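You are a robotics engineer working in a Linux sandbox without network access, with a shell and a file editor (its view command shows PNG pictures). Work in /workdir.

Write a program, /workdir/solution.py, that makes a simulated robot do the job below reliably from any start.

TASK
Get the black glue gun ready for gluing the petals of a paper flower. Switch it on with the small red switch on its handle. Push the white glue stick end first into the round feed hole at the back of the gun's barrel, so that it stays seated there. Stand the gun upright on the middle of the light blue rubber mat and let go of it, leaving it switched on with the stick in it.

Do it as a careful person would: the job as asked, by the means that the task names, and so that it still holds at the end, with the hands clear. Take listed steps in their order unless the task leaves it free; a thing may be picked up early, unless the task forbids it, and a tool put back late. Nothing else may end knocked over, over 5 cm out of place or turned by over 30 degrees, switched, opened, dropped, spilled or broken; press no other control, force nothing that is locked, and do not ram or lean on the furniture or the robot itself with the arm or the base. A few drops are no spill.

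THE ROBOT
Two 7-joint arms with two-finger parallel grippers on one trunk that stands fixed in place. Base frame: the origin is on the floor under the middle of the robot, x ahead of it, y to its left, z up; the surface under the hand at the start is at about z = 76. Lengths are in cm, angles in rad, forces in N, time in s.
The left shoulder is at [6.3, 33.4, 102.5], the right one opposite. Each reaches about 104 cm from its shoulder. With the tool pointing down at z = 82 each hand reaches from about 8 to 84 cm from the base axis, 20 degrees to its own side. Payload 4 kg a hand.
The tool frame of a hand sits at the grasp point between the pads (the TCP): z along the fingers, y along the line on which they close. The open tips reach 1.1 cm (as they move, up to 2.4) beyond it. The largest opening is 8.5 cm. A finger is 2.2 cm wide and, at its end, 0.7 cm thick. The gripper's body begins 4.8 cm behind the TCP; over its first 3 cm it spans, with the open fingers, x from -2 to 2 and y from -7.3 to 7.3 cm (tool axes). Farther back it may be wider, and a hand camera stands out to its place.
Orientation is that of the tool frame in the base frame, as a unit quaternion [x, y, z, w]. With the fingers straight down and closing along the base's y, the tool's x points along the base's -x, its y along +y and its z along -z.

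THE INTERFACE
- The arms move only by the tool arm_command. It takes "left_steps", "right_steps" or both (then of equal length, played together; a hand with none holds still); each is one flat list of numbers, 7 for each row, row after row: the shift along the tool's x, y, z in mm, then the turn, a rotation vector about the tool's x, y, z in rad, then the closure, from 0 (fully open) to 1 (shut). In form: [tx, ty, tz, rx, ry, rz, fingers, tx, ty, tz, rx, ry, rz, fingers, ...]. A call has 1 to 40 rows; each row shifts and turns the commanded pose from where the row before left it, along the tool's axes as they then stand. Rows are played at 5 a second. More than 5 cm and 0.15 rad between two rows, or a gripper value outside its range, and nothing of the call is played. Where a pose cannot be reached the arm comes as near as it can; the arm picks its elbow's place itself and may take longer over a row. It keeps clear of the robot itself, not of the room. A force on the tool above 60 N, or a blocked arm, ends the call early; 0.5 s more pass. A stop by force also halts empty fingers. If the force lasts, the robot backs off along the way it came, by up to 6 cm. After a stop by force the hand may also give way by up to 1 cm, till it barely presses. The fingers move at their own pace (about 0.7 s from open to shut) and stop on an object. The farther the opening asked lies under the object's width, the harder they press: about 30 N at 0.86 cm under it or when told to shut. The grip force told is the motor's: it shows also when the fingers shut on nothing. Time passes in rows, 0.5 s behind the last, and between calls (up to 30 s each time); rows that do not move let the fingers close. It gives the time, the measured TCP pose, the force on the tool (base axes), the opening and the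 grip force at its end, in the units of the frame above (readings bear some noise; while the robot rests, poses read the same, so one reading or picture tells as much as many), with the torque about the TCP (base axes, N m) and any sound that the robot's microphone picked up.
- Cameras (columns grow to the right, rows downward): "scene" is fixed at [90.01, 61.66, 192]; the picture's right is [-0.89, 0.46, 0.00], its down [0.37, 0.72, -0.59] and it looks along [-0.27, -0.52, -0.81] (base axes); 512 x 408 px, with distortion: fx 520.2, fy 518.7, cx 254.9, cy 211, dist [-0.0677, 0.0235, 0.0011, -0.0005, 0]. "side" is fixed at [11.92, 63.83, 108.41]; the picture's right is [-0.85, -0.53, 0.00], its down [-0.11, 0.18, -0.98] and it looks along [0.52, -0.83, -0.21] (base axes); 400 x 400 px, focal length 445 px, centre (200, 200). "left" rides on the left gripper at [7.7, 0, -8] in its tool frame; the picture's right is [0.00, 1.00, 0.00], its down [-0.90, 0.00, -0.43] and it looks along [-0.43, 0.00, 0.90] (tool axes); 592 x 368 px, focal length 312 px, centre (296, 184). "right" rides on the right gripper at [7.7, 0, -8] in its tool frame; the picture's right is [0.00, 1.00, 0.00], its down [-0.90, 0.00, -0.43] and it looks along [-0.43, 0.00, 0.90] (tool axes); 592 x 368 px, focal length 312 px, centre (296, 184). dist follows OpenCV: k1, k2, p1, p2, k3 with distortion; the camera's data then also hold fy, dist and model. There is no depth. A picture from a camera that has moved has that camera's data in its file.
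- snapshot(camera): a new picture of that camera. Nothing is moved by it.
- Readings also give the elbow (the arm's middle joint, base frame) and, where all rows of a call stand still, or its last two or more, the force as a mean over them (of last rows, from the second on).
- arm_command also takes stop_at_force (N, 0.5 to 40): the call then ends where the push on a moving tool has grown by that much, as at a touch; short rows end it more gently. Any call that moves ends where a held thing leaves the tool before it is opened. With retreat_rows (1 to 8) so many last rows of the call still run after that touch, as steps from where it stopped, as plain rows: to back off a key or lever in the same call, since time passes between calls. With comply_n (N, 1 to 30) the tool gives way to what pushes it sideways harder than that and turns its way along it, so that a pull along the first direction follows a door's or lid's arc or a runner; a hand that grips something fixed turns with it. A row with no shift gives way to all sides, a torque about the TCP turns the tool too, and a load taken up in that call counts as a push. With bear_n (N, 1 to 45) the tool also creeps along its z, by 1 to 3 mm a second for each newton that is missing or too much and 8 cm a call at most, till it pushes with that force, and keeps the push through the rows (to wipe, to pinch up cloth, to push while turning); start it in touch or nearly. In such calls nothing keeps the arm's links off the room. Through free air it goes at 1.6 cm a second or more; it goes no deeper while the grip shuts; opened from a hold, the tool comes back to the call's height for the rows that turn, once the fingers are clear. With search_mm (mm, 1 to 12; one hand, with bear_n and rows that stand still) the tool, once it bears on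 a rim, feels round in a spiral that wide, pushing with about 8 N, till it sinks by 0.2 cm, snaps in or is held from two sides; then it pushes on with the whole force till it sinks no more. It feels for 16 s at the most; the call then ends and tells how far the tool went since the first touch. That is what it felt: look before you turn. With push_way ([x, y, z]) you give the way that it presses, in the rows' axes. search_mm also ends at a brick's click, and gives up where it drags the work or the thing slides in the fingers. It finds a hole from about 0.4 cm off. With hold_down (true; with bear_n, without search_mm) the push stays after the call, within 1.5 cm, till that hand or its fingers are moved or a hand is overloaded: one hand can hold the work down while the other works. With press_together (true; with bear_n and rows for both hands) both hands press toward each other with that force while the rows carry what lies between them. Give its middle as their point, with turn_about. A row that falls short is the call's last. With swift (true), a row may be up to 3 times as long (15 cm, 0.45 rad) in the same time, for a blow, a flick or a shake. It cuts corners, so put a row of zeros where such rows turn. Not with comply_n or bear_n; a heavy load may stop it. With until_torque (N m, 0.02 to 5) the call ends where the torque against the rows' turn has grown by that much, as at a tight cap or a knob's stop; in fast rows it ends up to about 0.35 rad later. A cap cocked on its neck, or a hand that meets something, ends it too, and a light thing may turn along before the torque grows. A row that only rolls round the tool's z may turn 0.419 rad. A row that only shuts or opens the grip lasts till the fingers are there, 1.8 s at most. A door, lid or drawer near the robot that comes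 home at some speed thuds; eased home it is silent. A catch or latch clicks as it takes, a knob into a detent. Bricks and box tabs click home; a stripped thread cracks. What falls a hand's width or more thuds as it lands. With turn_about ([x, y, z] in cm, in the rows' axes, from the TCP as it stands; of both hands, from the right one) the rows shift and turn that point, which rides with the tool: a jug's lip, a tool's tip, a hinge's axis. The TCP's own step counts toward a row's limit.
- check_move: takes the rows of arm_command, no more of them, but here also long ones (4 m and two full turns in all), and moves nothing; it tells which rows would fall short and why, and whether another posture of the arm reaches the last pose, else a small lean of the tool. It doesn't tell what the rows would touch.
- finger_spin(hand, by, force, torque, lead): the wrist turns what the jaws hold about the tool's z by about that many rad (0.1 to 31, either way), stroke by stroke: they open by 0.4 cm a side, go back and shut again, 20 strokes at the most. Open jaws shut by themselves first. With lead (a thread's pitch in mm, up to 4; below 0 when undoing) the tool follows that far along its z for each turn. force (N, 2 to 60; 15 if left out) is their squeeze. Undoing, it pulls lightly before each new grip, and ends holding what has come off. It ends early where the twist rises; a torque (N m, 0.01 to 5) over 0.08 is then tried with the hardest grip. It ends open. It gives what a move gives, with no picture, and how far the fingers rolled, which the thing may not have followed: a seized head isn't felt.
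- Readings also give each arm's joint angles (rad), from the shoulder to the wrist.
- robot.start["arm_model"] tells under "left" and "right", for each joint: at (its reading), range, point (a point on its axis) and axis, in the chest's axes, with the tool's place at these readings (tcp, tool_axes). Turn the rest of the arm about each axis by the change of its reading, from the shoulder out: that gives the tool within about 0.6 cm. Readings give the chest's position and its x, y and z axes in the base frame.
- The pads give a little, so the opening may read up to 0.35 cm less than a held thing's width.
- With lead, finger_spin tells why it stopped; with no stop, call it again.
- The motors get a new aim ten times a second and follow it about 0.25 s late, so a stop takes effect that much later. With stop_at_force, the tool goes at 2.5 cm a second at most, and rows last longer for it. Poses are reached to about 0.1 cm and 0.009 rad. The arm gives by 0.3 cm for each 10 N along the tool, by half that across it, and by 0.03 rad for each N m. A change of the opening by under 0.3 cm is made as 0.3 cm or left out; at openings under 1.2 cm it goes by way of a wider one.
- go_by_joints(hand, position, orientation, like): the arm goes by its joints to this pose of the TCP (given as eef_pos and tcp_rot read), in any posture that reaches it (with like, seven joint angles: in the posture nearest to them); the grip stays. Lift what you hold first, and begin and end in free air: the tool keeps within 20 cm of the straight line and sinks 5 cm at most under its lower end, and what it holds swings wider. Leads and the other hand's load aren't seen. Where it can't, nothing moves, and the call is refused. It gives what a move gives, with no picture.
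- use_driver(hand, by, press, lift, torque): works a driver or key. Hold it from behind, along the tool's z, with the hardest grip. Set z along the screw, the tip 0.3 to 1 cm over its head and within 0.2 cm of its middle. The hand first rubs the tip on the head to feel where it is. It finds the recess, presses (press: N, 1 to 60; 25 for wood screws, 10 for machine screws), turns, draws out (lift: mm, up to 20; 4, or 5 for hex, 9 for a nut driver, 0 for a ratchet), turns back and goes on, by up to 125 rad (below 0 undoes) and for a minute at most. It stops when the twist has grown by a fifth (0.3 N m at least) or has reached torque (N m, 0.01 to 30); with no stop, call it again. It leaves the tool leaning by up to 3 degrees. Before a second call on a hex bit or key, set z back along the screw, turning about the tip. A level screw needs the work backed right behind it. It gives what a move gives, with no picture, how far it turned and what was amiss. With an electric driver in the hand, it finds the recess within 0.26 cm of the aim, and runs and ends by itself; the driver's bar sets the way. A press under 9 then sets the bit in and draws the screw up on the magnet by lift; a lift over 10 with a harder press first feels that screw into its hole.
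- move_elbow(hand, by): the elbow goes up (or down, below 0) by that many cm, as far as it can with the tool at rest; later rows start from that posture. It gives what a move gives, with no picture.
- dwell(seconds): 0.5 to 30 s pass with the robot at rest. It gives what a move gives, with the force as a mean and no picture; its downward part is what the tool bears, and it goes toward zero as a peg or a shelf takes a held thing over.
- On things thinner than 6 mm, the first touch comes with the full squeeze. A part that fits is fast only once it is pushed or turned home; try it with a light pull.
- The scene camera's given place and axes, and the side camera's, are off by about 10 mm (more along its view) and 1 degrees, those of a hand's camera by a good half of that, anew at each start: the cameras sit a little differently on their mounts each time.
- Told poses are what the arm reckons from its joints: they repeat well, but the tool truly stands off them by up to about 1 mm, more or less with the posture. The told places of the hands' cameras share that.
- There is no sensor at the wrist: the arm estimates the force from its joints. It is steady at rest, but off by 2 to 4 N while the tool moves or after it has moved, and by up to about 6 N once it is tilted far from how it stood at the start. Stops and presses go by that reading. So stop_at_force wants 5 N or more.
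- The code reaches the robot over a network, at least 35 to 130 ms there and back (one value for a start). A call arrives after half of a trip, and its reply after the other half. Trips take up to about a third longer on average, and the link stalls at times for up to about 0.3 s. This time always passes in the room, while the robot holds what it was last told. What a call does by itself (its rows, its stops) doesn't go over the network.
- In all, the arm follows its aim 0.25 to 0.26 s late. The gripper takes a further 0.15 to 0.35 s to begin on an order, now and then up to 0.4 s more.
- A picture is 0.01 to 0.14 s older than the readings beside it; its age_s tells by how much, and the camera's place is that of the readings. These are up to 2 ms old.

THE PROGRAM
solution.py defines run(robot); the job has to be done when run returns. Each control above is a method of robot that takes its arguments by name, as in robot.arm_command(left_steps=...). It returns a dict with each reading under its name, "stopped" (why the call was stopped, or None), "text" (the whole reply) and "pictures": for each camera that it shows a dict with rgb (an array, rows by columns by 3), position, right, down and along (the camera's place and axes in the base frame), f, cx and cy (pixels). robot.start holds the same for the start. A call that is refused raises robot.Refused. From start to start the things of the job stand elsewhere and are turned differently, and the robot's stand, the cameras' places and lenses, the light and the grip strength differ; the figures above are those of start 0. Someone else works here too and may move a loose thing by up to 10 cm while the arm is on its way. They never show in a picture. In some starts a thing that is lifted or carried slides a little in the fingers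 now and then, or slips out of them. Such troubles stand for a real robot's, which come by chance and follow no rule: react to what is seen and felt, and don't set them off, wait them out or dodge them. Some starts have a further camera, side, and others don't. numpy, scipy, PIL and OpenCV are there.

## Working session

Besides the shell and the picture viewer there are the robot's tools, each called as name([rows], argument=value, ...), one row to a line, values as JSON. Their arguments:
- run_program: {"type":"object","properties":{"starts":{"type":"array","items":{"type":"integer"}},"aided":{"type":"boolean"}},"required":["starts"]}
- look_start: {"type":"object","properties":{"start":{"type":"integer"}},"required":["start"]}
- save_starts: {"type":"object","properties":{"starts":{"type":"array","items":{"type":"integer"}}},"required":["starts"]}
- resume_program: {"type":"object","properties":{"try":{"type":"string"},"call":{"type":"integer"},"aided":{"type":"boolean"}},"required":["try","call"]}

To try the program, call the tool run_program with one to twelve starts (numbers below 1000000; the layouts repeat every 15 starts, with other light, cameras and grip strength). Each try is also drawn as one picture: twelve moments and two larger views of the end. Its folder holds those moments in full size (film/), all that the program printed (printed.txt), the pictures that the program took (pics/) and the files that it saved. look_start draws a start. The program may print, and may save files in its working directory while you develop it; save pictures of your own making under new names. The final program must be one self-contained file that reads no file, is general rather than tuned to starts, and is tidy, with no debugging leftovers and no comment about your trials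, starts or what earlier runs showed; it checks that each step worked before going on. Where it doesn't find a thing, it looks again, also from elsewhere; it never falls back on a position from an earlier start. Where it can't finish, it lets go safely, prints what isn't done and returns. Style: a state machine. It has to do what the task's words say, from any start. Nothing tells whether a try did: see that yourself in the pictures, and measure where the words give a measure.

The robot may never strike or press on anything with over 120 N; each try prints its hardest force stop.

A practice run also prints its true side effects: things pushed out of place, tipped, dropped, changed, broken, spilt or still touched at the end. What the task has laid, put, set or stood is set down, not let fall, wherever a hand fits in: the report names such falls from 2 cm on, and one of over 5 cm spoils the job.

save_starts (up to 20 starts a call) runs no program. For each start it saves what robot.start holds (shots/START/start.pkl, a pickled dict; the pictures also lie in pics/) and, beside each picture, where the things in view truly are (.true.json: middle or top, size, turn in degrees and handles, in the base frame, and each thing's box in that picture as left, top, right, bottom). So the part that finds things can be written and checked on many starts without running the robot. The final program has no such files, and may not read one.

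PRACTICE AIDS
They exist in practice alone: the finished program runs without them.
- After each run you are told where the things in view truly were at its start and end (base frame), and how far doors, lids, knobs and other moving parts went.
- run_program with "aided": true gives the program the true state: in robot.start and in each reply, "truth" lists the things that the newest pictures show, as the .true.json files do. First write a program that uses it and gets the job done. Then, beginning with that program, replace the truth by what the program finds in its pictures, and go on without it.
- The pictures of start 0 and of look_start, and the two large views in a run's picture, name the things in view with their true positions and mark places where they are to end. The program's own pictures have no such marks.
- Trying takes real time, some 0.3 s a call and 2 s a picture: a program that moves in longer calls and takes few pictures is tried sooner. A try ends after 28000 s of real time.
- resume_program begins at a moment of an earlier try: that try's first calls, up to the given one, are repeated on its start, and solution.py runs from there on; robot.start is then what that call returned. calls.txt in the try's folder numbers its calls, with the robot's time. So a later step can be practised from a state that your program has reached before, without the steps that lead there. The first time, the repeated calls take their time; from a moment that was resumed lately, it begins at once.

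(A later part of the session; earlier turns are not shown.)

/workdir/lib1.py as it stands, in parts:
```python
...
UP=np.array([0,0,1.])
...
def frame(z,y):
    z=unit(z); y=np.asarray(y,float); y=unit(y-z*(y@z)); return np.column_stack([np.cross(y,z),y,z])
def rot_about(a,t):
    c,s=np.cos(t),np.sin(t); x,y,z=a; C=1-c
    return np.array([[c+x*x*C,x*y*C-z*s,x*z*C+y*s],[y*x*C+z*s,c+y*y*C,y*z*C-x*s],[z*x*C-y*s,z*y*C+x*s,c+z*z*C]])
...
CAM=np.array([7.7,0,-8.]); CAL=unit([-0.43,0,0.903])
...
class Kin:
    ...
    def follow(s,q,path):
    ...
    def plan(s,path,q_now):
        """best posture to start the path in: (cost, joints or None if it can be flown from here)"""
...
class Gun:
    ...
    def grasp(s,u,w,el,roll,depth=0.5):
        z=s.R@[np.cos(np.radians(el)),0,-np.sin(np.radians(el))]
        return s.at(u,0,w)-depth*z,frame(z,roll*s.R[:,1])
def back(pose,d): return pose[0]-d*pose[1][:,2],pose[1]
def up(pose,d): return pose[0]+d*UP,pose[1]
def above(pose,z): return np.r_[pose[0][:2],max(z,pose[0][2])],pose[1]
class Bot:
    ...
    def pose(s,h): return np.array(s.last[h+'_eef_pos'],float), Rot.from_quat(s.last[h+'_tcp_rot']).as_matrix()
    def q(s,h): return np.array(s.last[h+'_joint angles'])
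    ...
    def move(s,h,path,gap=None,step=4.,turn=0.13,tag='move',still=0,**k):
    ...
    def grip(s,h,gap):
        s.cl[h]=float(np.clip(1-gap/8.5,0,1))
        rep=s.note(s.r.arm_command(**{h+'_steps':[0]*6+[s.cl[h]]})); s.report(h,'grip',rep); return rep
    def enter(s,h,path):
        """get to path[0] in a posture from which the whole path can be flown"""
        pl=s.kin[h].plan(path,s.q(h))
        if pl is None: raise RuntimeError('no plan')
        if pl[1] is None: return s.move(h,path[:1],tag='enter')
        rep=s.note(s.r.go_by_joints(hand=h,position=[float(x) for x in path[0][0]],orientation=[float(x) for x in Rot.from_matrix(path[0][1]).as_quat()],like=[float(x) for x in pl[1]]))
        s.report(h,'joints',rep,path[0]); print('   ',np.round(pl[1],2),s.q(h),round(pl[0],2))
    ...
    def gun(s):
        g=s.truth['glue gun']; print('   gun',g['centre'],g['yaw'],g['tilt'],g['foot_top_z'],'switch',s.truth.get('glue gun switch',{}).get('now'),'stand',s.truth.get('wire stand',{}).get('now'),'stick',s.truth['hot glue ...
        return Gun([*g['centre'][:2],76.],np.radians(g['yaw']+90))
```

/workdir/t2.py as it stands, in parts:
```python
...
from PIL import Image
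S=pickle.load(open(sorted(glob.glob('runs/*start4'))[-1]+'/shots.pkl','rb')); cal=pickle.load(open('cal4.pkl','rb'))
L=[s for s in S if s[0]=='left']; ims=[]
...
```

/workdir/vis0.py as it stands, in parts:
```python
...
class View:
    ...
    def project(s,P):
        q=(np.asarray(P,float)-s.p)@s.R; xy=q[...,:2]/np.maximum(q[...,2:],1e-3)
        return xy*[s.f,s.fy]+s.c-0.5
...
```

View /workdir/v/m1.png

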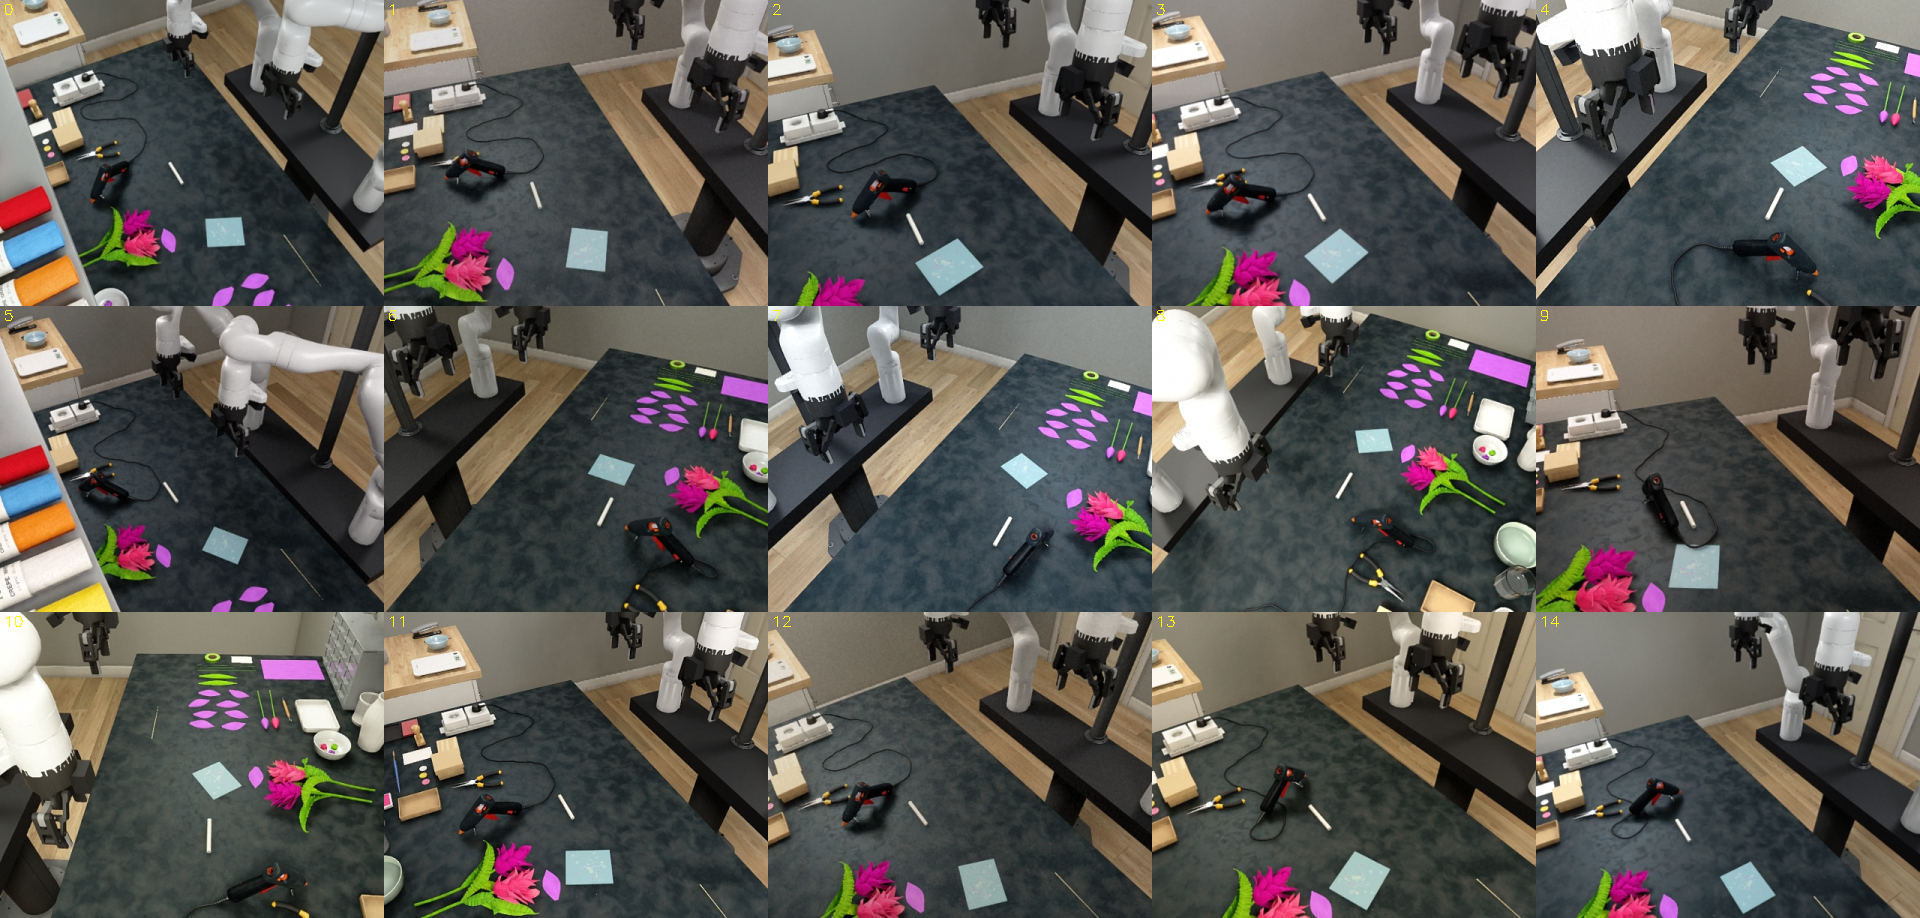

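View /workdir/v/m.png

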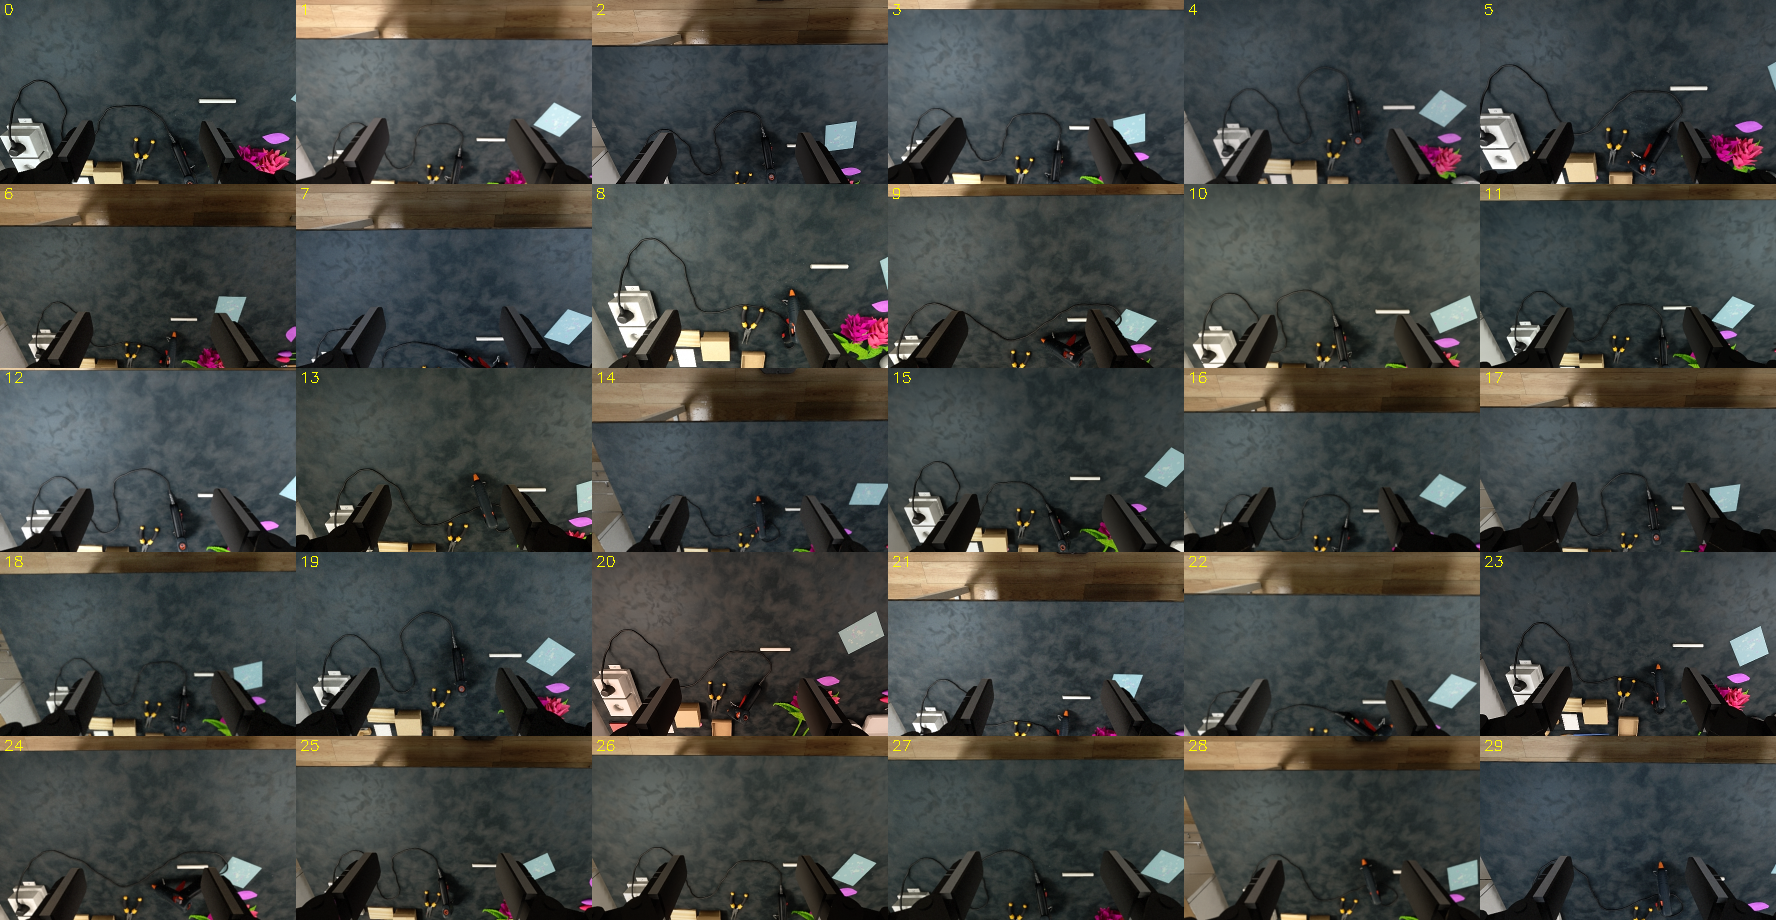

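```bash
cd /workdir; cat > t1.py <<'E'
import pickle,numpy as np,cv2
from vis0 import *
S=pickle.load(open('runs/003_start4/shots.pkl','rb')); cal=pickle.load(open('cal4.pkl','rb')); print(cal, len(S))
phi=np.radians(8.4); R=Rot.from_rotvec([0,0,phi]).as_matrix(); o=np.array([64.2,-12.9,76])
ims=[]
for k,s in enumerate(S):
    c,pic=s[0],s[1]
    if c not in cal: continue
    v=View(pic,cal[c]); d=R.T@(v.p-(o+[0,0,6])); r=np.linalg.norm(d)
    uv=v.project(o+R@[1.5,0,5.5]); h=10.5*312/r
    M=np.array([[2*h/300,0,uv[0]-h],[0,2*h/300,uv[1]-h]])
    im=cv2.warpAffine(pic['rgb'],M,(300,300),flags=cv2.INTER_CUBIC|cv2.WARP_INVERSE_MAP)
    im=(255*(im/255)**0.7).astype(np.uint8)
    cv2.putText(im,'%d az%d el%d r%d'%(k,np.degrees(np.arctan2(d[1],d[0])),np.degrees(np.arcsin(d[2]/r)),r),(3,14),0,0.5,(255,255,0),1); ims.append(im)
while len(ims)%6: ims.append(ims[0]*0)
cv2.imwrite('v/m.png',np.vstack([np.hstack(ims[i:i+6]) for i in range(0,len(ims),6)])[...,::-1])
E
python3 t1.py
```

```text
{'right': array([ 1.58423763e-01, -3.19459313e-01,  2.31085551e-01,  5.46813918e-03,
        6.27578336e-03,  7.25371186e-03,  7.59736254e+01]), 'left': array([-4.66432249e-01, -3.87264935e-01, -9.10431308e-01,  1.22286109e-02,
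        3.66891549e-03,  7.15454437e-03,  7.59287408e+01])} 23
```

View /workdir/v/m.png

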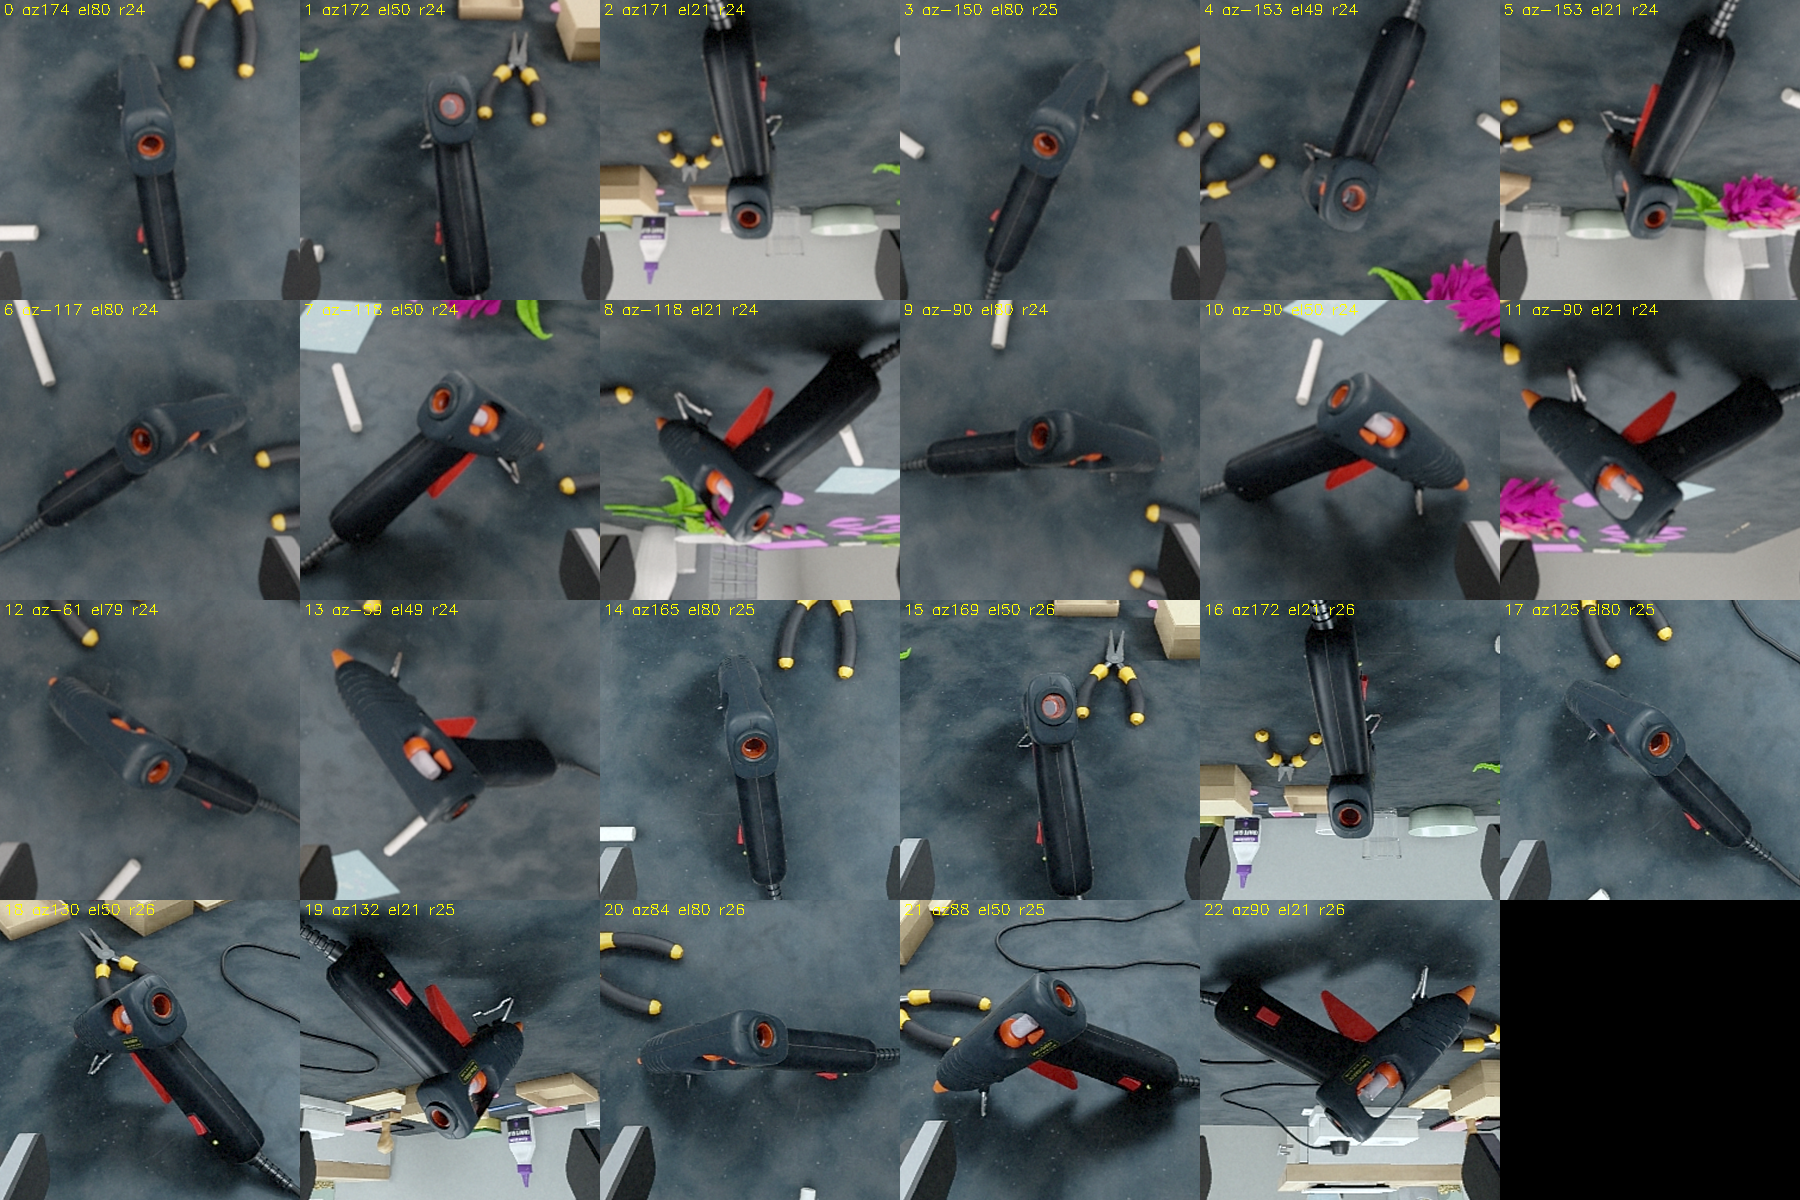

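```bash
cd /workdir; df -h . | tail -1
cat > ex8.py <<'E'
def look_pose(aim,az,el,d,spin=0):
    az,el,spin=np.radians([az,el,spin]); o=np.array([np.cos(el)*np.cos(az),np.cos(el)*np.sin(az),np.sin(el)])
    R=frame(-o,[-np.sin(spin),np.cos(spin),0])@rot_about([0,1,0],np.arcsin(0.43))
    return np.asarray(aim,float)+d*o-R@CAM,R
SURVEY=[(200,65,48,0),(200,65,31,0),(270,55,37,0),(180,45,40,0),(120,60,37,0),(150,80,37,-60)]
def seg_dist(a,b,c,d):
    t=np.linspace(0,1,12)[:,None]; A=a+(b-a)*t; B=c+(d-c)*t
    return np.linalg.norm(A[:,None,:2]-B[None,:,:2],axis=-1).min()
def carry_path(g,W,grasp,dphi,lift):
    out=[]; n=max(3,int(abs(dphi)/0.3)+1)
    for k in range(n+1):
        t=k/n; gk=Gun(g.o+(W.o-g.o)*t+lift*UP,g.phi+dphi*t); out.append(gk.grasp(*grasp))
    return out
PARK={'left':[38,36,108.],'right':[38,-42,108.]}
LIFT=4.
def run(robot,b):
    def park(h): b.move(h,[(np.array(PARK[h]),b.pose(h)[1])],tag='park')
    def snap(c,tag):
        b.snap(c); b.shots[-1]=b.shots[-1]+(tag,)
    def inhand(h,name):
        p,R=b.pose(h); t=b.truth[name]; print('   INHAND',name,np.round(R.T@(np.array(t['centre'])-p),2),'tilt',t['tilt'],'z',t['foot_top_z'],'stand',b.truth.get('wire stand',{}).get('now'))
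    for h,aim,sg in (('left',[62,5,76],-1),('right',[62,-15,76],1)):
        park('left' if h=='right' else 'right')
        for az,el,d,spin in SURVEY:
            b.enter(h,[look_pose(aim,sg*az,el,d,sg*spin)]); snap(h,'survey')
    park('right'); snap('scene','survey'); g=b.gun(); ey=np.array([0,1.,0])
    def carry(h,path):
        snap(h,'held'); inhand(h,'glue gun')
        for part in [path[:1]]+[list(x) for x in np.array_split(np.arange(1,len(path)),3)]:
            part=[path[i] if not isinstance(i,tuple) else i for i in part]
            r=b.move(h,part,step=2,turn=0.08,tag='carry'); snap(h,'carried'); inhand(h,'glue gun')
            if r['stopped']: print('SLIP GUN'); snap('scene','slip'); b.gun(); b.r.dwell(seconds=1); snap('scene','slip'); b.gun(); return False
        b.move(h,[up(path[-1],-LIFT-0.3)],step=0.5,stop_at_force=5,tag='down'); b.grip(h,3.8); b.grip(h,6.5)
        b.move(h,[back(b.pose(h),7),above(back(b.pose(h),7),100)]); return True
    for attempt in range(4):
        c=np.array(b.truth['hot glue stick']['centre']); m=np.array(b.truth['silicone drip mat']['centre'])
        if attempt and abs(np.degrees(g.phi)%360-90)<15 and g.o[0]<66: break
        opts=[]
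        for part in (1,0.55):
            dphi=((np.pi/2-g.phi+np.radians(150))%(2*np.pi)-np.radians(150))*part
            cands=[]
            for x in range(40,68,2):
                for y in range(-22,6,2):
                    W=Gun([x,y,76],g.phi+dphi); A,B=W.at(-11,0,0),W.at(11,0,0)
                    if x<min(c[0],m[0])-18 or seg_dist(A,B,c-9*ey,c+5*ey)<11.5 or seg_dist(A,B,m,m)<11: continue
                    cands.append((abs(x-54)+0.7*abs(y-c[1]),W))
            W=min(cands,key=lambda k:k[0])[1]
            for h in ('right','left'):
                for u,w,els in ((-1.7,5.15,(70,60,50,40)),(5.9,5.7,(110,125,140))):
                    for el in els:
                        for roll in (1,-1):
                            gr=(u,w,el,roll); G=g.grasp(*gr); E=W.grasp(*gr)
                            path=[above(back(G,7),100),back(G,7),G]+carry_path(g,W,gr,dphi,LIFT)+[E,back(E,7)]
                            pl=b.kin[h].plan(path,b.q(h))
                            if pl: opts.append((pl[0]+abs(el-(60 if u<0 else 125))/50+(h=='left')*0.5+(roll==1)*0.3,h,gr,path))
            if opts: break
        _,h,gr,path=min(opts,key=lambda o:o[0]); print('PLAN',h,gr,W.o,np.degrees(W.phi).round())
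        park('left' if h=='right' else 'right')
        b.enter(h,path); snap(h,'over gun'); b.move(h,path[1:2],gap=6.5); snap(h,'before gun'); g2=b.gun()
        if np.linalg.norm(g2.o-g.o)>0.5: print('GUN MOVED'); g=g2; b.move(h,path[:1]); continue
        b.move(h,path[2:3],step=2); b.grip(h,0)
        if not carry(h,path[3:-2]): return
        snap('scene','placed'); g=b.gun()
    if h=='left': park(h)
    h='right'; a=-1.45
    def study(tag,views):
        for az,el,d in views:
            b.enter(h,[look_pose(g.at(1,0,6),np.degrees(g.phi)+az,el,d)]); snap(h,tag)
    study('off',[(60,50,27),(125,50,27),(90,38,27)]); g=b.gun()
    G=g.grasp(-4.05+0.866*a,3.7+0.5*a,60,-1,1.2); path=[above(back(G,8),100),back(G,8),G]
    b.enter(h,path); b.move(h,path[1:2],gap=5); snap(h,'before pinch'); b.move(h,[G],step=2); b.grip(h,3.0); b.grip(h,5); b.move(h,[path[1]]); snap(h,'after pinch'); b.move(h,[path[0]])
    study('on',[(125,50,27),(90,38,27)]); snap('scene','on'); g=b.gun()
    for attempt in range(3):
        st=b.truth['hot glue stick']; c=np.array(st['centre']); yaw=np.radians((st['yaw']+90)%180-90); d=np.array([-np.sin(yaw),np.cos(yaw),0]); tilt=np.radians(30)
        z=-UP*np.cos(tilt)+d*np.sin(tilt); R=frame(z,np.cross(z,d))
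        G=(np.r_[(c-1.85*d)[:2],76.08]-R@[-1.1,0,2.4],R); path=[above(back(G,8),100),back(G,8),G]
        b.enter(h,path); snap(h,'over stick'); b.move(h,path[1:2],gap=3.5); snap(h,'before stick'); g=b.gun()
        if np.linalg.norm(c-b.truth['hot glue stick']['centre'])<0.3: break
        print('STICK MOVED'); b.move(h,path[:1])
    b.move(h,[up(G,0.6)],step=2); b.move(h,[G],step=0.3); b.grip(h,0); snap(h,'stick held'); inhand(h,'hot glue stick'); c=np.array(b.truth['hot glue stick']['centre'])
    p,R=b.pose(h); tip=R.T@(np.r_[c[:2],76.55]+5*d-p); ax=R.T@d
    el=np.radians(43.5); A=g.R@[np.cos(el),0,-np.sin(el)]; seat=np.array(b.truth["glue gun's feed hole"]['top'])
    Ri=frame(A,-g.R[:,1])@frame(ax,[0,1,0]).T
    def at(k): return seat-k*A-Ri@tip,Ri
    for P in (up(G,5),up(G,18),at(10),at(5)):
        r=b.move(h,[P],step=3,tag='lift stick'); snap(h,'stick carried'); inhand(h,'hot glue stick')
        if r['stopped']: print('SLIP STICK'); snap('scene','slip'); b.gun(); return
    for az,el,spin in ((90,35,0),(85,45,-30)):
        P=look_pose(g.at(-0.5,0,11.5),np.degrees(g.phi)+az,el,28,spin); b.enter('left',[P]); snap('left','side'); snap('right','side')
    GL=g.grasp(5.9,5.7,130,-1); pathL=[above(back(GL,16),100),back(GL,8),GL]
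    b.move('left',[(np.r_[b.pose('left')[0][0],pathL[0][0][1]+8,102],b.pose('left')[1])])
    b.enter('left',[(pathL[0][0]+[0,8,2],GL[1])]+pathL)
    b.move('left',pathL[:2],gap=6.5); snap('left','before hold'); b.move('left',[GL],step=2); b.grip('left',0); snap('right','holding'); g=b.gun(); seat=np.array(b.truth["glue gun's feed hole"]['top'])
    b.move(h,[at(4)],step=2); snap(h,'aligned'); b.gun()
    r=b.move(h,[at(-0.6)],step=0.3,stop_at_force=10,tag='insert'); k=np.dot(at(0)[0]-b.pose(h)[0],A).round(2); print('   k',k); snap(h,'inserted')
    if k>1: print('RIM'); return
    b.grip(h,3.5); b.move(h,[up(b.pose(h),5)]); snap(h,'released'); b.gun(); park(h)
    snap('scene','mat'); m=b.truth['silicone drip mat']; hs=[(m['yaw']+k)%360 for k in (50.2,129.8,230.2,309.8)]
    M=Gun([*m['centre'][:2],76.2],np.radians(min(hs,key=lambda a:abs(a-85)))); gr=(5.9,5.7,130,-1)
    if not carry('left',carry_path(g,M,gr,(M.phi-g.phi+np.pi)%(2*np.pi)-np.pi,LIFT)): return
    h='left'; snap('scene','end'); g=b.gun(); study('end',[(70,55,30),(120,55,30)]); print('mat',b.truth['silicone drip mat'])
    print('DONE')
_run=run
def run(robot):
    import io,contextlib,traceback
    buf=io.StringIO(); b=Bot(robot)
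    try:
        with contextlib.redirect_stdout(buf): _run(robot,b)
    except Exception: buf.write(traceback.format_exc())
    open('log.txt','w').write(buf.getvalue()); print(buf.getvalue().strip().split('\n')[-1][:100]); pickle.dump(b.shots,open('shots.pkl','wb'))
E
cat lib1.py ex8.py > solution.py
```

```text
/dev/vda        252G  1.7G   80G   3% /
```

run_program(starts=[6,9], aided=true)

```text
start 6: the program ran to its end; ended at 5 s after 5 calls; force stops 0; side effects: none; picture: runs/010_start6/film.png
truly, at the start (base frame, cm): glue gun switch middle [96.0, -16.4, 79.7], turned to -12.0 degrees (shut -12.0, open 12.0); hot glue stick middle [75.0, -8.0, 76.5], turned 0.0 degrees; glue gun's feed hole top [90.0, -13.2, 84.8], turned 76.0 degrees; glue gun middle [92.5, -13.9, 82.1], turned 76.0 degrees; silicone drip mat middle [70.7, 8.8, 76.1], turned -91.0 degrees
truly, at the end (base frame, cm): glue gun switch middle [96.0, -16.4, 79.7], turned to -12.0 degrees (shut -12.0, open 12.0); hot glue stick middle [75.0, -8.0, 76.5], turned 0.0 degrees; glue gun's feed hole top [90.0, -13.2, 84.8], turned 76.0 degrees; glue gun middle [92.5, -13.9, 82.1], turned 76.0 degrees; silicone drip mat middle [70.7, 8.8, 76.1], turned -91.0 degrees; bamboo skewer middle [55.0, 40.0, 76.1], turned -90.0 degrees; crepe petal middle [88.7, 13.6, 76.1], its own corners [[87.4, 16.1, 76.2], [86.8, 12.1, 76.2], [90.3, 11.7, 76.2], [90.5, 15.8, 76.2]], 100% lying open; crepe petal middle [71.7, 38.2, 76.1], its own corners [[69.1, 37.0, 76.2], [73.1, 36.1, 76.2], [73.7, 39.7, 76.2], [69.6, 40.2, 76.1]], 100% lying open; wire stand middle [85.7, -12.1, 76.6], turned to 0.3 degrees (shut 0.0, open 95.0); glue gun trigger middle [90.8, -13.4,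 79.5], turned to -0.0 degrees (shut 0.0, open 18.0); crepe petal middle [82.9, 37.8, 76.2], its own corners [[81.0, 35.7, 76.2], [85.0, 36.5, 76.1], [84.1, 39.9, 76.1], [80.2, 38.7, 76.2]], 100% lying open; crepe petal middle [72.8, 44.2, 76.2], its own corners [[70.8, 42.2, 76.2], [74.8, 42.8, 76.1], [74.1, 46.2, 76.1], [70.2, 45.3, 76.2]], 100% lying open; magenta paper flower middle [105.6, 2.6, 79.3], turned -90.0 degrees
truly, parts that move: glue gun switch turns from -12 (shut) to 12 (open) degrees: -12 at the start, -12 to -12 on the way, -12 at the end; wire stand turns from 0 (shut) to 95 (open) degrees: 0.3 at the start, 0.3 to 0.3 on the way, 0.3 at the end; glue gun trigger turns from 0 (shut) to 18 (open) degrees: -0 at the start, -0 to -0 on the way, -0 at the end
RuntimeError: no plan

start 9: the program ran to its end; ended at 7 s after 5 calls; force stops 0; side effects: none; picture: runs/010_start9/film.png
truly, at the start (base frame, cm): hot glue stick middle [70.0, 2.0, 76.5], turned 0.0 degrees; glue gun's feed hole top [76.7, -2.9, 84.8], turned -170.0 degrees; glue gun middle [76.2, -0.4, 82.1], turned -170.0 degrees; silicone drip mat middle [73.3, 18.3, 76.1], turned 156.0 degrees; glue gun cord middle [70.4, -22.0, 76.8]; glue gun trigger middle [76.5, -2.1, 79.5], turned to -0.0 degrees (shut 0.0, open 18.0)
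truly, at the end (base frame, cm): hot glue stick middle [70.0, 2.0, 76.5], turned 0.0 degrees; glue gun's feed hole top [76.7, -2.9, 84.8], turned -170.0 degrees; glue gun middle [76.2, -0.4, 82.1], turned -170.0 degrees; silicone drip mat middle [73.3, 18.3, 76.1], turned 156.0 degrees; glue gun trigger middle [76.5, -2.1, 79.5], turned to -0.0 degrees (shut 0.0, open 18.0); wire stand middle [77.4, -7.2, 76.6], turned to 0.6 degrees (shut 0.0, open 95.0); crepe petal middle [83.7, 23.6, 76.1], its own corners [[82.4, 26.1, 76.2], [81.8, 22.1, 76.2], [85.3, 21.7, 76.2], [85.5, 25.8, 76.2]], 100% lying open; glue gun cord middle [70.4, -22.0, 76.8]; magenta paper flower middle [100.6, 12.6, 79.3], turned -90.0 degrees; pink paper flower middle [102.5, 18.9, 79.2], turned -90.0 degrees
truly, parts that move: glue gun trigger turns from 0 (shut) to 18 (open) degrees: -0 at the start, -0 to -0 on the way, -0 at the end; wire stand turns from 0 (shut) to 95 (open) degrees: 0.6 at the start, 0.6 to 0.6 on the way, 0.6 at the end
RuntimeError: no plan
```

```bash
cd /workdir; cat > t1.py <<'E'
exec(open('lib1.py').read()); exec(open('ex8.py').read().split('def seg_dist')[0])
SURVEY=[(200,65,48,0),(200,65,31,0),(250,55,37,0),(180,45,40,0),(130,58,37,0),(150,80,37,-60)]
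for st in (0,6,9,13):
  s=pickle.load(open(f'shots/{st}/start.pkl','rb'))
  for h,aim,sg in (('left',[62,5,76],-1),('right',[62,-15,76],1)):
    k=Kin(s,h); q=np.array(s[h+'_joint angles']); out=[]
    for az,el,d,spin in SURVEY:
        P=look_pose(aim,sg*az,el,d,sg*spin); pl=k.plan([P],q)
        out.append((np.round(P[0]).tolist(),None if pl is None else (round(float(pl[0]),1),pl[1] is None)))
        if pl: q=k.follow(q,[P])[1] if pl[1] is None else pl[1]
    print(st,h,k.pt[1].round(),out)
E
python3 t1.py; cat runs/010_start6/log.txt | head -8
```

```text
0 left [  6.  33. 102.] [([50.0, 10.0, 111.0], (0.6, True)), ([57.0, 8.0, 96.0], (0.5, False)), ([60.0, 19.0, 98.0], (1.1, False)), ([44.0, 5.0, 99.0], (0.2, True)), ([56.0, -6.0, 100.0], None), ([60.0, 6.0, 103.0], (0.4, True))]
0 right [  6. -33. 102.] [([50.0, -20.0, 111.0], (0.2, True)), ([57.0, -18.0, 96.0], (0.2, True)), ([60.0, -29.0, 98.0], (1.3, False)), ([44.0, -15.0, 99.0], (0.5, True)), ([56.0, -4.0, 100.0], None), ([60.0, -16.0, 103.0], (0.4, True))]
6 left [  6.  34. 102.] [([50.0, 10.0, 111.0], (0.3, True)), ([57.0, 8.0, 96.0], (0.3, True)), ([60.0, 19.0, 98.0], (1.1, False)), ([44.0, 5.0, 99.0], (0.3, True)), ([56.0, -6.0, 100.0], None), ([60.0, 6.0, 103.0], (0.4, True))]
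6 right [  6. -33. 102.] [([50.0, -20.0, 111.0], (0.4, True)), ([57.0, -18.0, 96.0], (0.3, True)), ([60.0, -29.0, 98.0], (1.3, False)), ([44.0, -15.0, 99.0], (0.5, True)), ([56.0, -4.0, 100.0], None), ([60.0, -16.0, 103.0], (0.4, True))]
9 left [  6.  34. 102.] [([50.0, 10.0, 111.0], (0.5, True)), ([57.0, 8.0, 96.0], (0.2, True)), ([60.0, 19.0, 98.0], (1.1, False)), ([44.0, 5.0, 99.0], (0.3, True)), ([56.0, -6.0, 100.0], None), ([60.0, 6.0, 103.0], (0.4, True))]
9 right [  6. -34. 102.] [([50.0, -20.0, 111.0], (0.5, True)), ([57.0, -18.0, 96.0], (0.5, False)), ([60.0, -29.0, 98.0], (1.3, False)), ([44.0, -15.0, 99.0], (0.5, True)), ([56.0, -4.0, 100.0], None), ([60.0, -16.0, 103.0], (0.4, True))]
13 left [  6.  34. 102.] [([50.0, 10.0, 111.0], (0.2, True)), ([57.0, 8.0, 96.0], (0.2, True)), ([60.0, 19.0, 98.0], (1.1, False)), ([44.0, 5.0, 99.0], (0.2, True)), ([56.0, -6.0, 100.0], None), ([60.0, 6.0, 103.0], (0.4, True))]
13 right [  6. -34. 102.] [([50.0, -20.0, 111.0], (0.4, True)), ([57.0, -18.0, 96.0], (0.4, True)), ([60.0, -29.0, 98.0], (1.3, False)), ([44.0, -15.0, 99.0], (0.5, True)), ([56.0, -4.0, 100.0], None), ([60.0, -16.0, 103.0], (0.4, True))]
2.1 right park [ 37.98 -41.95 108.01] err [-0.02  0.05  0.01] 0.004 F [0.2, -0.3, 1.7] gap 8.53 0.1 
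3.4 left enter [ 50.35  10.38 111.47] err [ 0.01 -0.04  0.1 ] 0.003 F [0.4, 0.1, 1.1] gap 8.53 0.0 
5.1 left enter [57.09  7.9  95.83] err [ 0.   -0.06 -0.13] 0.005 F [0.4, -1.8, -0.3] gap 8.53 0.1 
Traceback (most recent call last):
  File "solution.py", line 230, in run
    with contextlib.redirect_stdout(buf): _run(robot,b)
                                          ~~~~^^^^^^^^^
  File "solution.py", line 147, in run
```

```bash
cd /workdir; cat > t1.py <<'E'
exec(open('lib1.py').read()); exec(open('ex8.py').read().split('def seg_dist')[0])
SURVEY=[(180,65,48,0),(180,65,31,0),(225,55,38,-10),(180,42,42,-10),(125,58,35,-20),(120,80,36,-65),(180,88,34,-10)]
for st in (0,6,9,13):
  s=pickle.load(open(f'shots/{st}/start.pkl','rb'))
  for h,aim,sg in (('left',[60,18,76],-1),('right',[60,-18,76],1)):
    k=Kin(s,h); q=np.array(s[h+'_joint angles']); out=[]
    for az,el,d,spin in SURVEY:
        P=look_pose(aim,sg*az,el,d,sg*spin); pl=k.plan([P],q); f=k.follow(q,[P])
        out.append((np.round(P[0]).astype(int).tolist(),None if f is None else round(float(f[0]),1),None if pl is None else (round(float(pl[0]),1),int(pl[1] is None))))
        if pl: q=f[1] if f else pl[1]
    print(st,h,out)
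E
python3 t1.py
```

```text
0 left [([47, 18, 111], 0.6, (0.6, 1)), ([55, 18, 96], 0.7, (0.5, 0)), ([52, 30, 100], None, (0.7, 0)), ([39, 18, 100], 0.2, (0.2, 1)), ([56, 8, 98], 0.5, (0.5, 1)), ([59, 17, 102], 0.5, (0.5, 0)), ([63, 19, 100], None, None)]
0 right [([47, -18, 111], 0.3, (0.3, 1)), ([55, -18, 96], 0.3, (0.3, 1)), ([52, -30, 100], 0.2, (0.2, 1)), ([39, -18, 100], 0.2, (0.2, 1)), ([56, -8, 98], None, (1.0, 0)), ([59, -17, 102], 0.3, (0.3, 1)), ([63, -19, 100], None, None)]
6 left [([47, 18, 111], 0.3, (0.3, 1)), ([55, 18, 96], 0.3, (0.3, 1)), ([52, 30, 100], None, (0.6, 0)), ([39, 18, 100], 0.2, (0.2, 1)), ([56, 8, 98], 0.5, (0.5, 1)), ([59, 17, 102], 0.5, (0.5, 0)), ([63, 19, 100], None, None)]
6 right [([47, -18, 111], 0.4, (0.4, 1)), ([55, -18, 96], 0.1, (0.1, 1)), ([52, -30, 100], None, (0.6, 0)), ([39, -18, 100], 0.2, (0.2, 1)), ([56, -8, 98], 0.5, (0.5, 1)), ([59, -17, 102], 0.5, (0.5, 0)), ([63, -19, 100], None, None)]
9 left [([47, 18, 111], 0.5, (0.5, 1)), ([55, 18, 96], 0.2, (0.2, 1)), ([52, 30, 100], None, (0.6, 0)), ([39, 18, 100], 0.2, (0.2, 1)), ([56, 8, 98], 0.5, (0.5, 1)), ([59, 17, 102], 0.5, (0.5, 0)), ([63, 19, 100], None, None)]
9 right [([47, -18, 111], 0.2, (0.2, 1)), ([55, -18, 96], 0.2, (0.2, 1)), ([52, -30, 100], None, (0.6, 0)), ([39, -18, 100], 0.2, (0.2, 1)), ([56, -8, 98], 0.5, (0.5, 1)), ([59, -17, 102], 0.5, (0.5, 0)), ([63, -19, 100], None, None)]
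13 left [([47, 18, 111], 0.2, (0.2, 1)), ([55, 18, 96], 0.2, (0.2, 1)), ([52, 30, 100], None, (0.6, 0)), ([39, 18, 100], 0.2, (0.2, 1)), ([56, 8, 98], 0.5, (0.5, 1)), ([59, 17, 102], 0.5, (0.5, 0)), ([63, 19, 100], None, None)]
13 right [([47, -18, 111], 0.2, (0.2, 1)), ([55, -18, 96], 0.1, (0.1, 1)), ([52, -30, 100], None, (0.6, 0)), ([39, -18, 100], 0.2, (0.2, 1)), ([56, -8, 98], 0.5, (0.5, 1)), ([59, -17, 102], 0.5, (0.5, 0)), ([63, -19, 100], None, None)]
```

```bash
cd /workdir; sed -i 's/^SURVEY=.*/SURVEY=[(180,65,48,-10),(180,65,31,-10),(225,55,38,-25),(180,42,42,-20),(125,58,35,-35),(120,80,36,-65)]/; s/(.left.,\[62,5,76\],-1),(.right.,\[62,-15,76\],1)/("left",[60,18,76],-1),("right",[60,-18,76],1)/' ex8.py; sed -i '/^SURVEY/d' t1.py; python3 t1.py; cat lib1.py ex8.py > solution.py
```

```text
0 left [([47, 19, 111], 0.4, (0.4, 1)), ([54, 19, 96], 0.5, (0.5, 0)), ([52, 31, 99], None, (0.6, 0)), ([39, 19, 100], 0.2, (0.2, 1)), ([55, 9, 99], None, (0.7, 0)), ([59, 17, 102], 0.1, (0.1, 1))]
0 right [([47, -19, 111], 0.2, (0.2, 1)), ([54, -19, 96], 0.2, (0.2, 1)), ([52, -31, 99], 0.0, (0.0, 1)), ([39, -19, 100], 0.2, (0.2, 1)), ([55, -9, 99], None, (0.7, 0)), ([59, -17, 102], 0.1, (0.1, 1))]
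6 left [([47, 19, 111], 0.1, (0.1, 1)), ([54, 19, 96], 0.1, (0.1, 1)), ([52, 31, 99], None, (0.5, 0)), ([39, 19, 100], 0.2, (0.2, 1)), ([55, 9, 99], None, (0.7, 0)), ([59, 17, 102], 0.1, (0.1, 1))]
6 right [([47, -19, 111], 0.4, (0.4, 1)), ([54, -19, 96], 0.1, (0.1, 1)), ([52, -31, 99], 0.7, (0.5, 0)), ([39, -19, 100], 0.7, (0.7, 1)), ([55, -9, 99], None, (0.7, 0)), ([59, -17, 102], 0.1, (0.1, 1))]
9 left [([47, 19, 111], 0.5, (0.5, 1)), ([54, 19, 96], 0.1, (0.1, 1)), ([52, 31, 99], None, (0.5, 0)), ([39, 19, 100], 0.2, (0.2, 1)), ([55, 9, 99], None, (0.7, 0)), ([59, 17, 102], 0.1, (0.1, 1))]
9 right [([47, -19, 111], 0.1, (0.1, 1)), ([54, -19, 96], 0.1, (0.1, 1)), ([52, -31, 99], None, (0.5, 0)), ([39, -19, 100], 0.2, (0.2, 1)), ([55, -9, 99], None, (0.7, 0)), ([59, -17, 102], 0.1, (0.1, 1))]
13 left [([47, 19, 111], 0.1, (0.1, 1)), ([54, 19, 96], 0.1, (0.1, 1)), ([52, 31, 99], None, (0.5, 0)), ([39, 19, 100], 0.2, (0.2, 1)), ([55, 9, 99], None, (0.7, 0)), ([59, 17, 102], 0.1, (0.1, 1))]
13 right [([47, -19, 111], 0.2, (0.2, 1)), ([54, -19, 96], 0.0, (0.0, 1)), ([52, -31, 99], 1.0, (0.5, 0)), ([39, -19, 100], 1.0, (0.8, 0)), ([55, -9, 99], None, (0.7, 0)), ([59, -17, 102], 0.1, (0.1, 1))]
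```

run_program(starts=[6,9], aided=true)

```text
start 6: the program ran to its end; ended at 97 s after 70 calls; force stops 0; side effects: none; picture: runs/011_start6/film.png
truly, at the start (base frame, cm): glue gun switch middle [96.0, -16.4, 79.7], turned to -12.0 degrees (shut -12.0, open 12.0); hot glue stick middle [75.0, -8.0, 76.5], turned 0.0 degrees; glue gun's feed hole top [90.0, -13.2, 84.8], turned 76.0 degrees; glue gun middle [92.5, -13.9, 82.1], turned 76.0 degrees; silicone drip mat middle [70.7, 8.8, 76.1], turned -91.0 degrees
truly, at the end (base frame, cm): glue gun switch middle [52.8, -12.1, 79.6], turned to 12.0 degrees (shut -12.0, open 12.0); hot glue stick middle [75.0, -8.0, 76.5], turned 0.0 degrees; glue gun's feed hole top [54.3, -5.4, 84.8], turned 1.0 degrees; glue gun middle [54.3, -8.0, 82.1], turned 1.0 degrees; silicone drip mat middle [70.7, 8.8, 76.1], turned -91.0 degrees; glue gun trigger middle [54.3, -6.2, 79.5], turned to -0.0 degrees (shut 0.0, open 18.0); wire stand middle [54.2, -0.9, 76.6], turned to 0.1 degrees (shut 0.0, open 95.0); bamboo skewer middle [55.0, 40.0, 76.1], turned -90.0 degrees; glue gun cord middle [63.1, -40.8, 76.8]
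truly, parts that move: glue gun switch turns from -12 (shut) to 12 (open) degrees: -12 at the start, -12 to 12 on the way, 12 at the end; wire stand turns from 0 (shut) to 95 (open) degrees: 0.3 at the start, -0 to 0.3 on the way, 0.1 at the end; glue gun trigger turns from 0 (shut) to 18 (open) degrees: -0 at the start, -0 to -0 on the way, -0 at the end; pliers handle turns from 0 (shut) to 24 (open) degrees: 12 at the start, 12 to 12 on the way, 12 at the end
RuntimeError: no plan

start 9: the program ran to its end; ended at 188 s after 126 calls; force stops 0; side effects: none; picture: runs/011_start9/film.png
truly, at the start (base frame, cm): hot glue stick middle [70.0, 2.0, 76.5], turned 0.0 degrees; glue gun's feed hole top [76.7, -2.9, 84.8], turned -170.0 degrees; glue gun middle [76.2, -0.4, 82.1], turned -170.0 degrees; silicone drip mat middle [73.3, 18.3, 76.1], turned 156.0 degrees; glue gun cord middle [70.4, -22.0, 76.8]; glue gun trigger middle [76.5, -2.1, 79.5], turned to -0.0 degrees (shut 0.0, open 18.0)
truly, at the end (base frame, cm): glue gun switch middle [71.5, 14.0, 79.8], turned to 12.0 degrees (shut -12.0, open 12.0); hot glue stick middle [72.5, 16.9, 88.1], turned 6.0 degrees; glue gun's feed hole top [72.2, 20.8, 84.9], turned 8.0 degrees; glue gun middle [72.6, 18.2, 82.1], turned 8.0 degrees; silicone drip mat middle [73.3, 18.3, 76.1], turned 157.0 degrees; glue gun trigger middle [72.4, 19.9, 79.5], turned to -0.0 degrees (shut 0.0, open 18.0); wire stand middle [71.7, 25.0, 76.6], turned to 4.1 degrees (shut 0.0, open 95.0); crepe petal middle [83.7, 23.6, 76.1], its own corners [[82.4, 26.1, 76.2], [81.8, 22.1, 76.2], [85.3, 21.7, 76.2], [85.5, 25.8, 76.2]], 100% lying open; magenta paper flower middle [100.6, 12.6, 79.3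], turned -90.0 degrees; pink paper flower middle [102.5, 18.9, 79.2], turned -90.0 degrees; crepe petal middle [66.7, 48.2, 76.1], its own corners [[64.1, 47.1, 76.2], [68.1, 46.1, 76.2], [68.7, 49.7, 76.2], [64.6, 50.2, 76.1]], 100% lying open; crepe petal middle [77.9, 47.8, 76.2], its own corners [[76.0, 45.7, 76.2], [80.0, 46.5, 76.1], [79.1, 49.9, 76.1], [75.2, 48.7, 76.2]], 100% lying open; pliers handle middle [89.5, -17.6, 76.7], turned to 8.4 degrees (shut 0.0, open 24.0)
truly, parts that move: glue gun trigger turns from 0 (shut) to 18 (open) degrees: -0 at the start, -0 to -0 on the way, -0 at the end; wire stand turns from 0 (shut) to 95 (open) degrees: 0.6 at the start, 0.6 to 8.4 on the way, 4.1 at the end; pliers handle turns from 0 (shut) to 24 (open) degrees: 12 at the start, 8.4 to 12 on the way, 8.4 at the end; glue gun switch turns from -12 (shut) to 12 (open) degrees: -12 at the start, -12 to 12 on the way, 12 at the end
DONE
```

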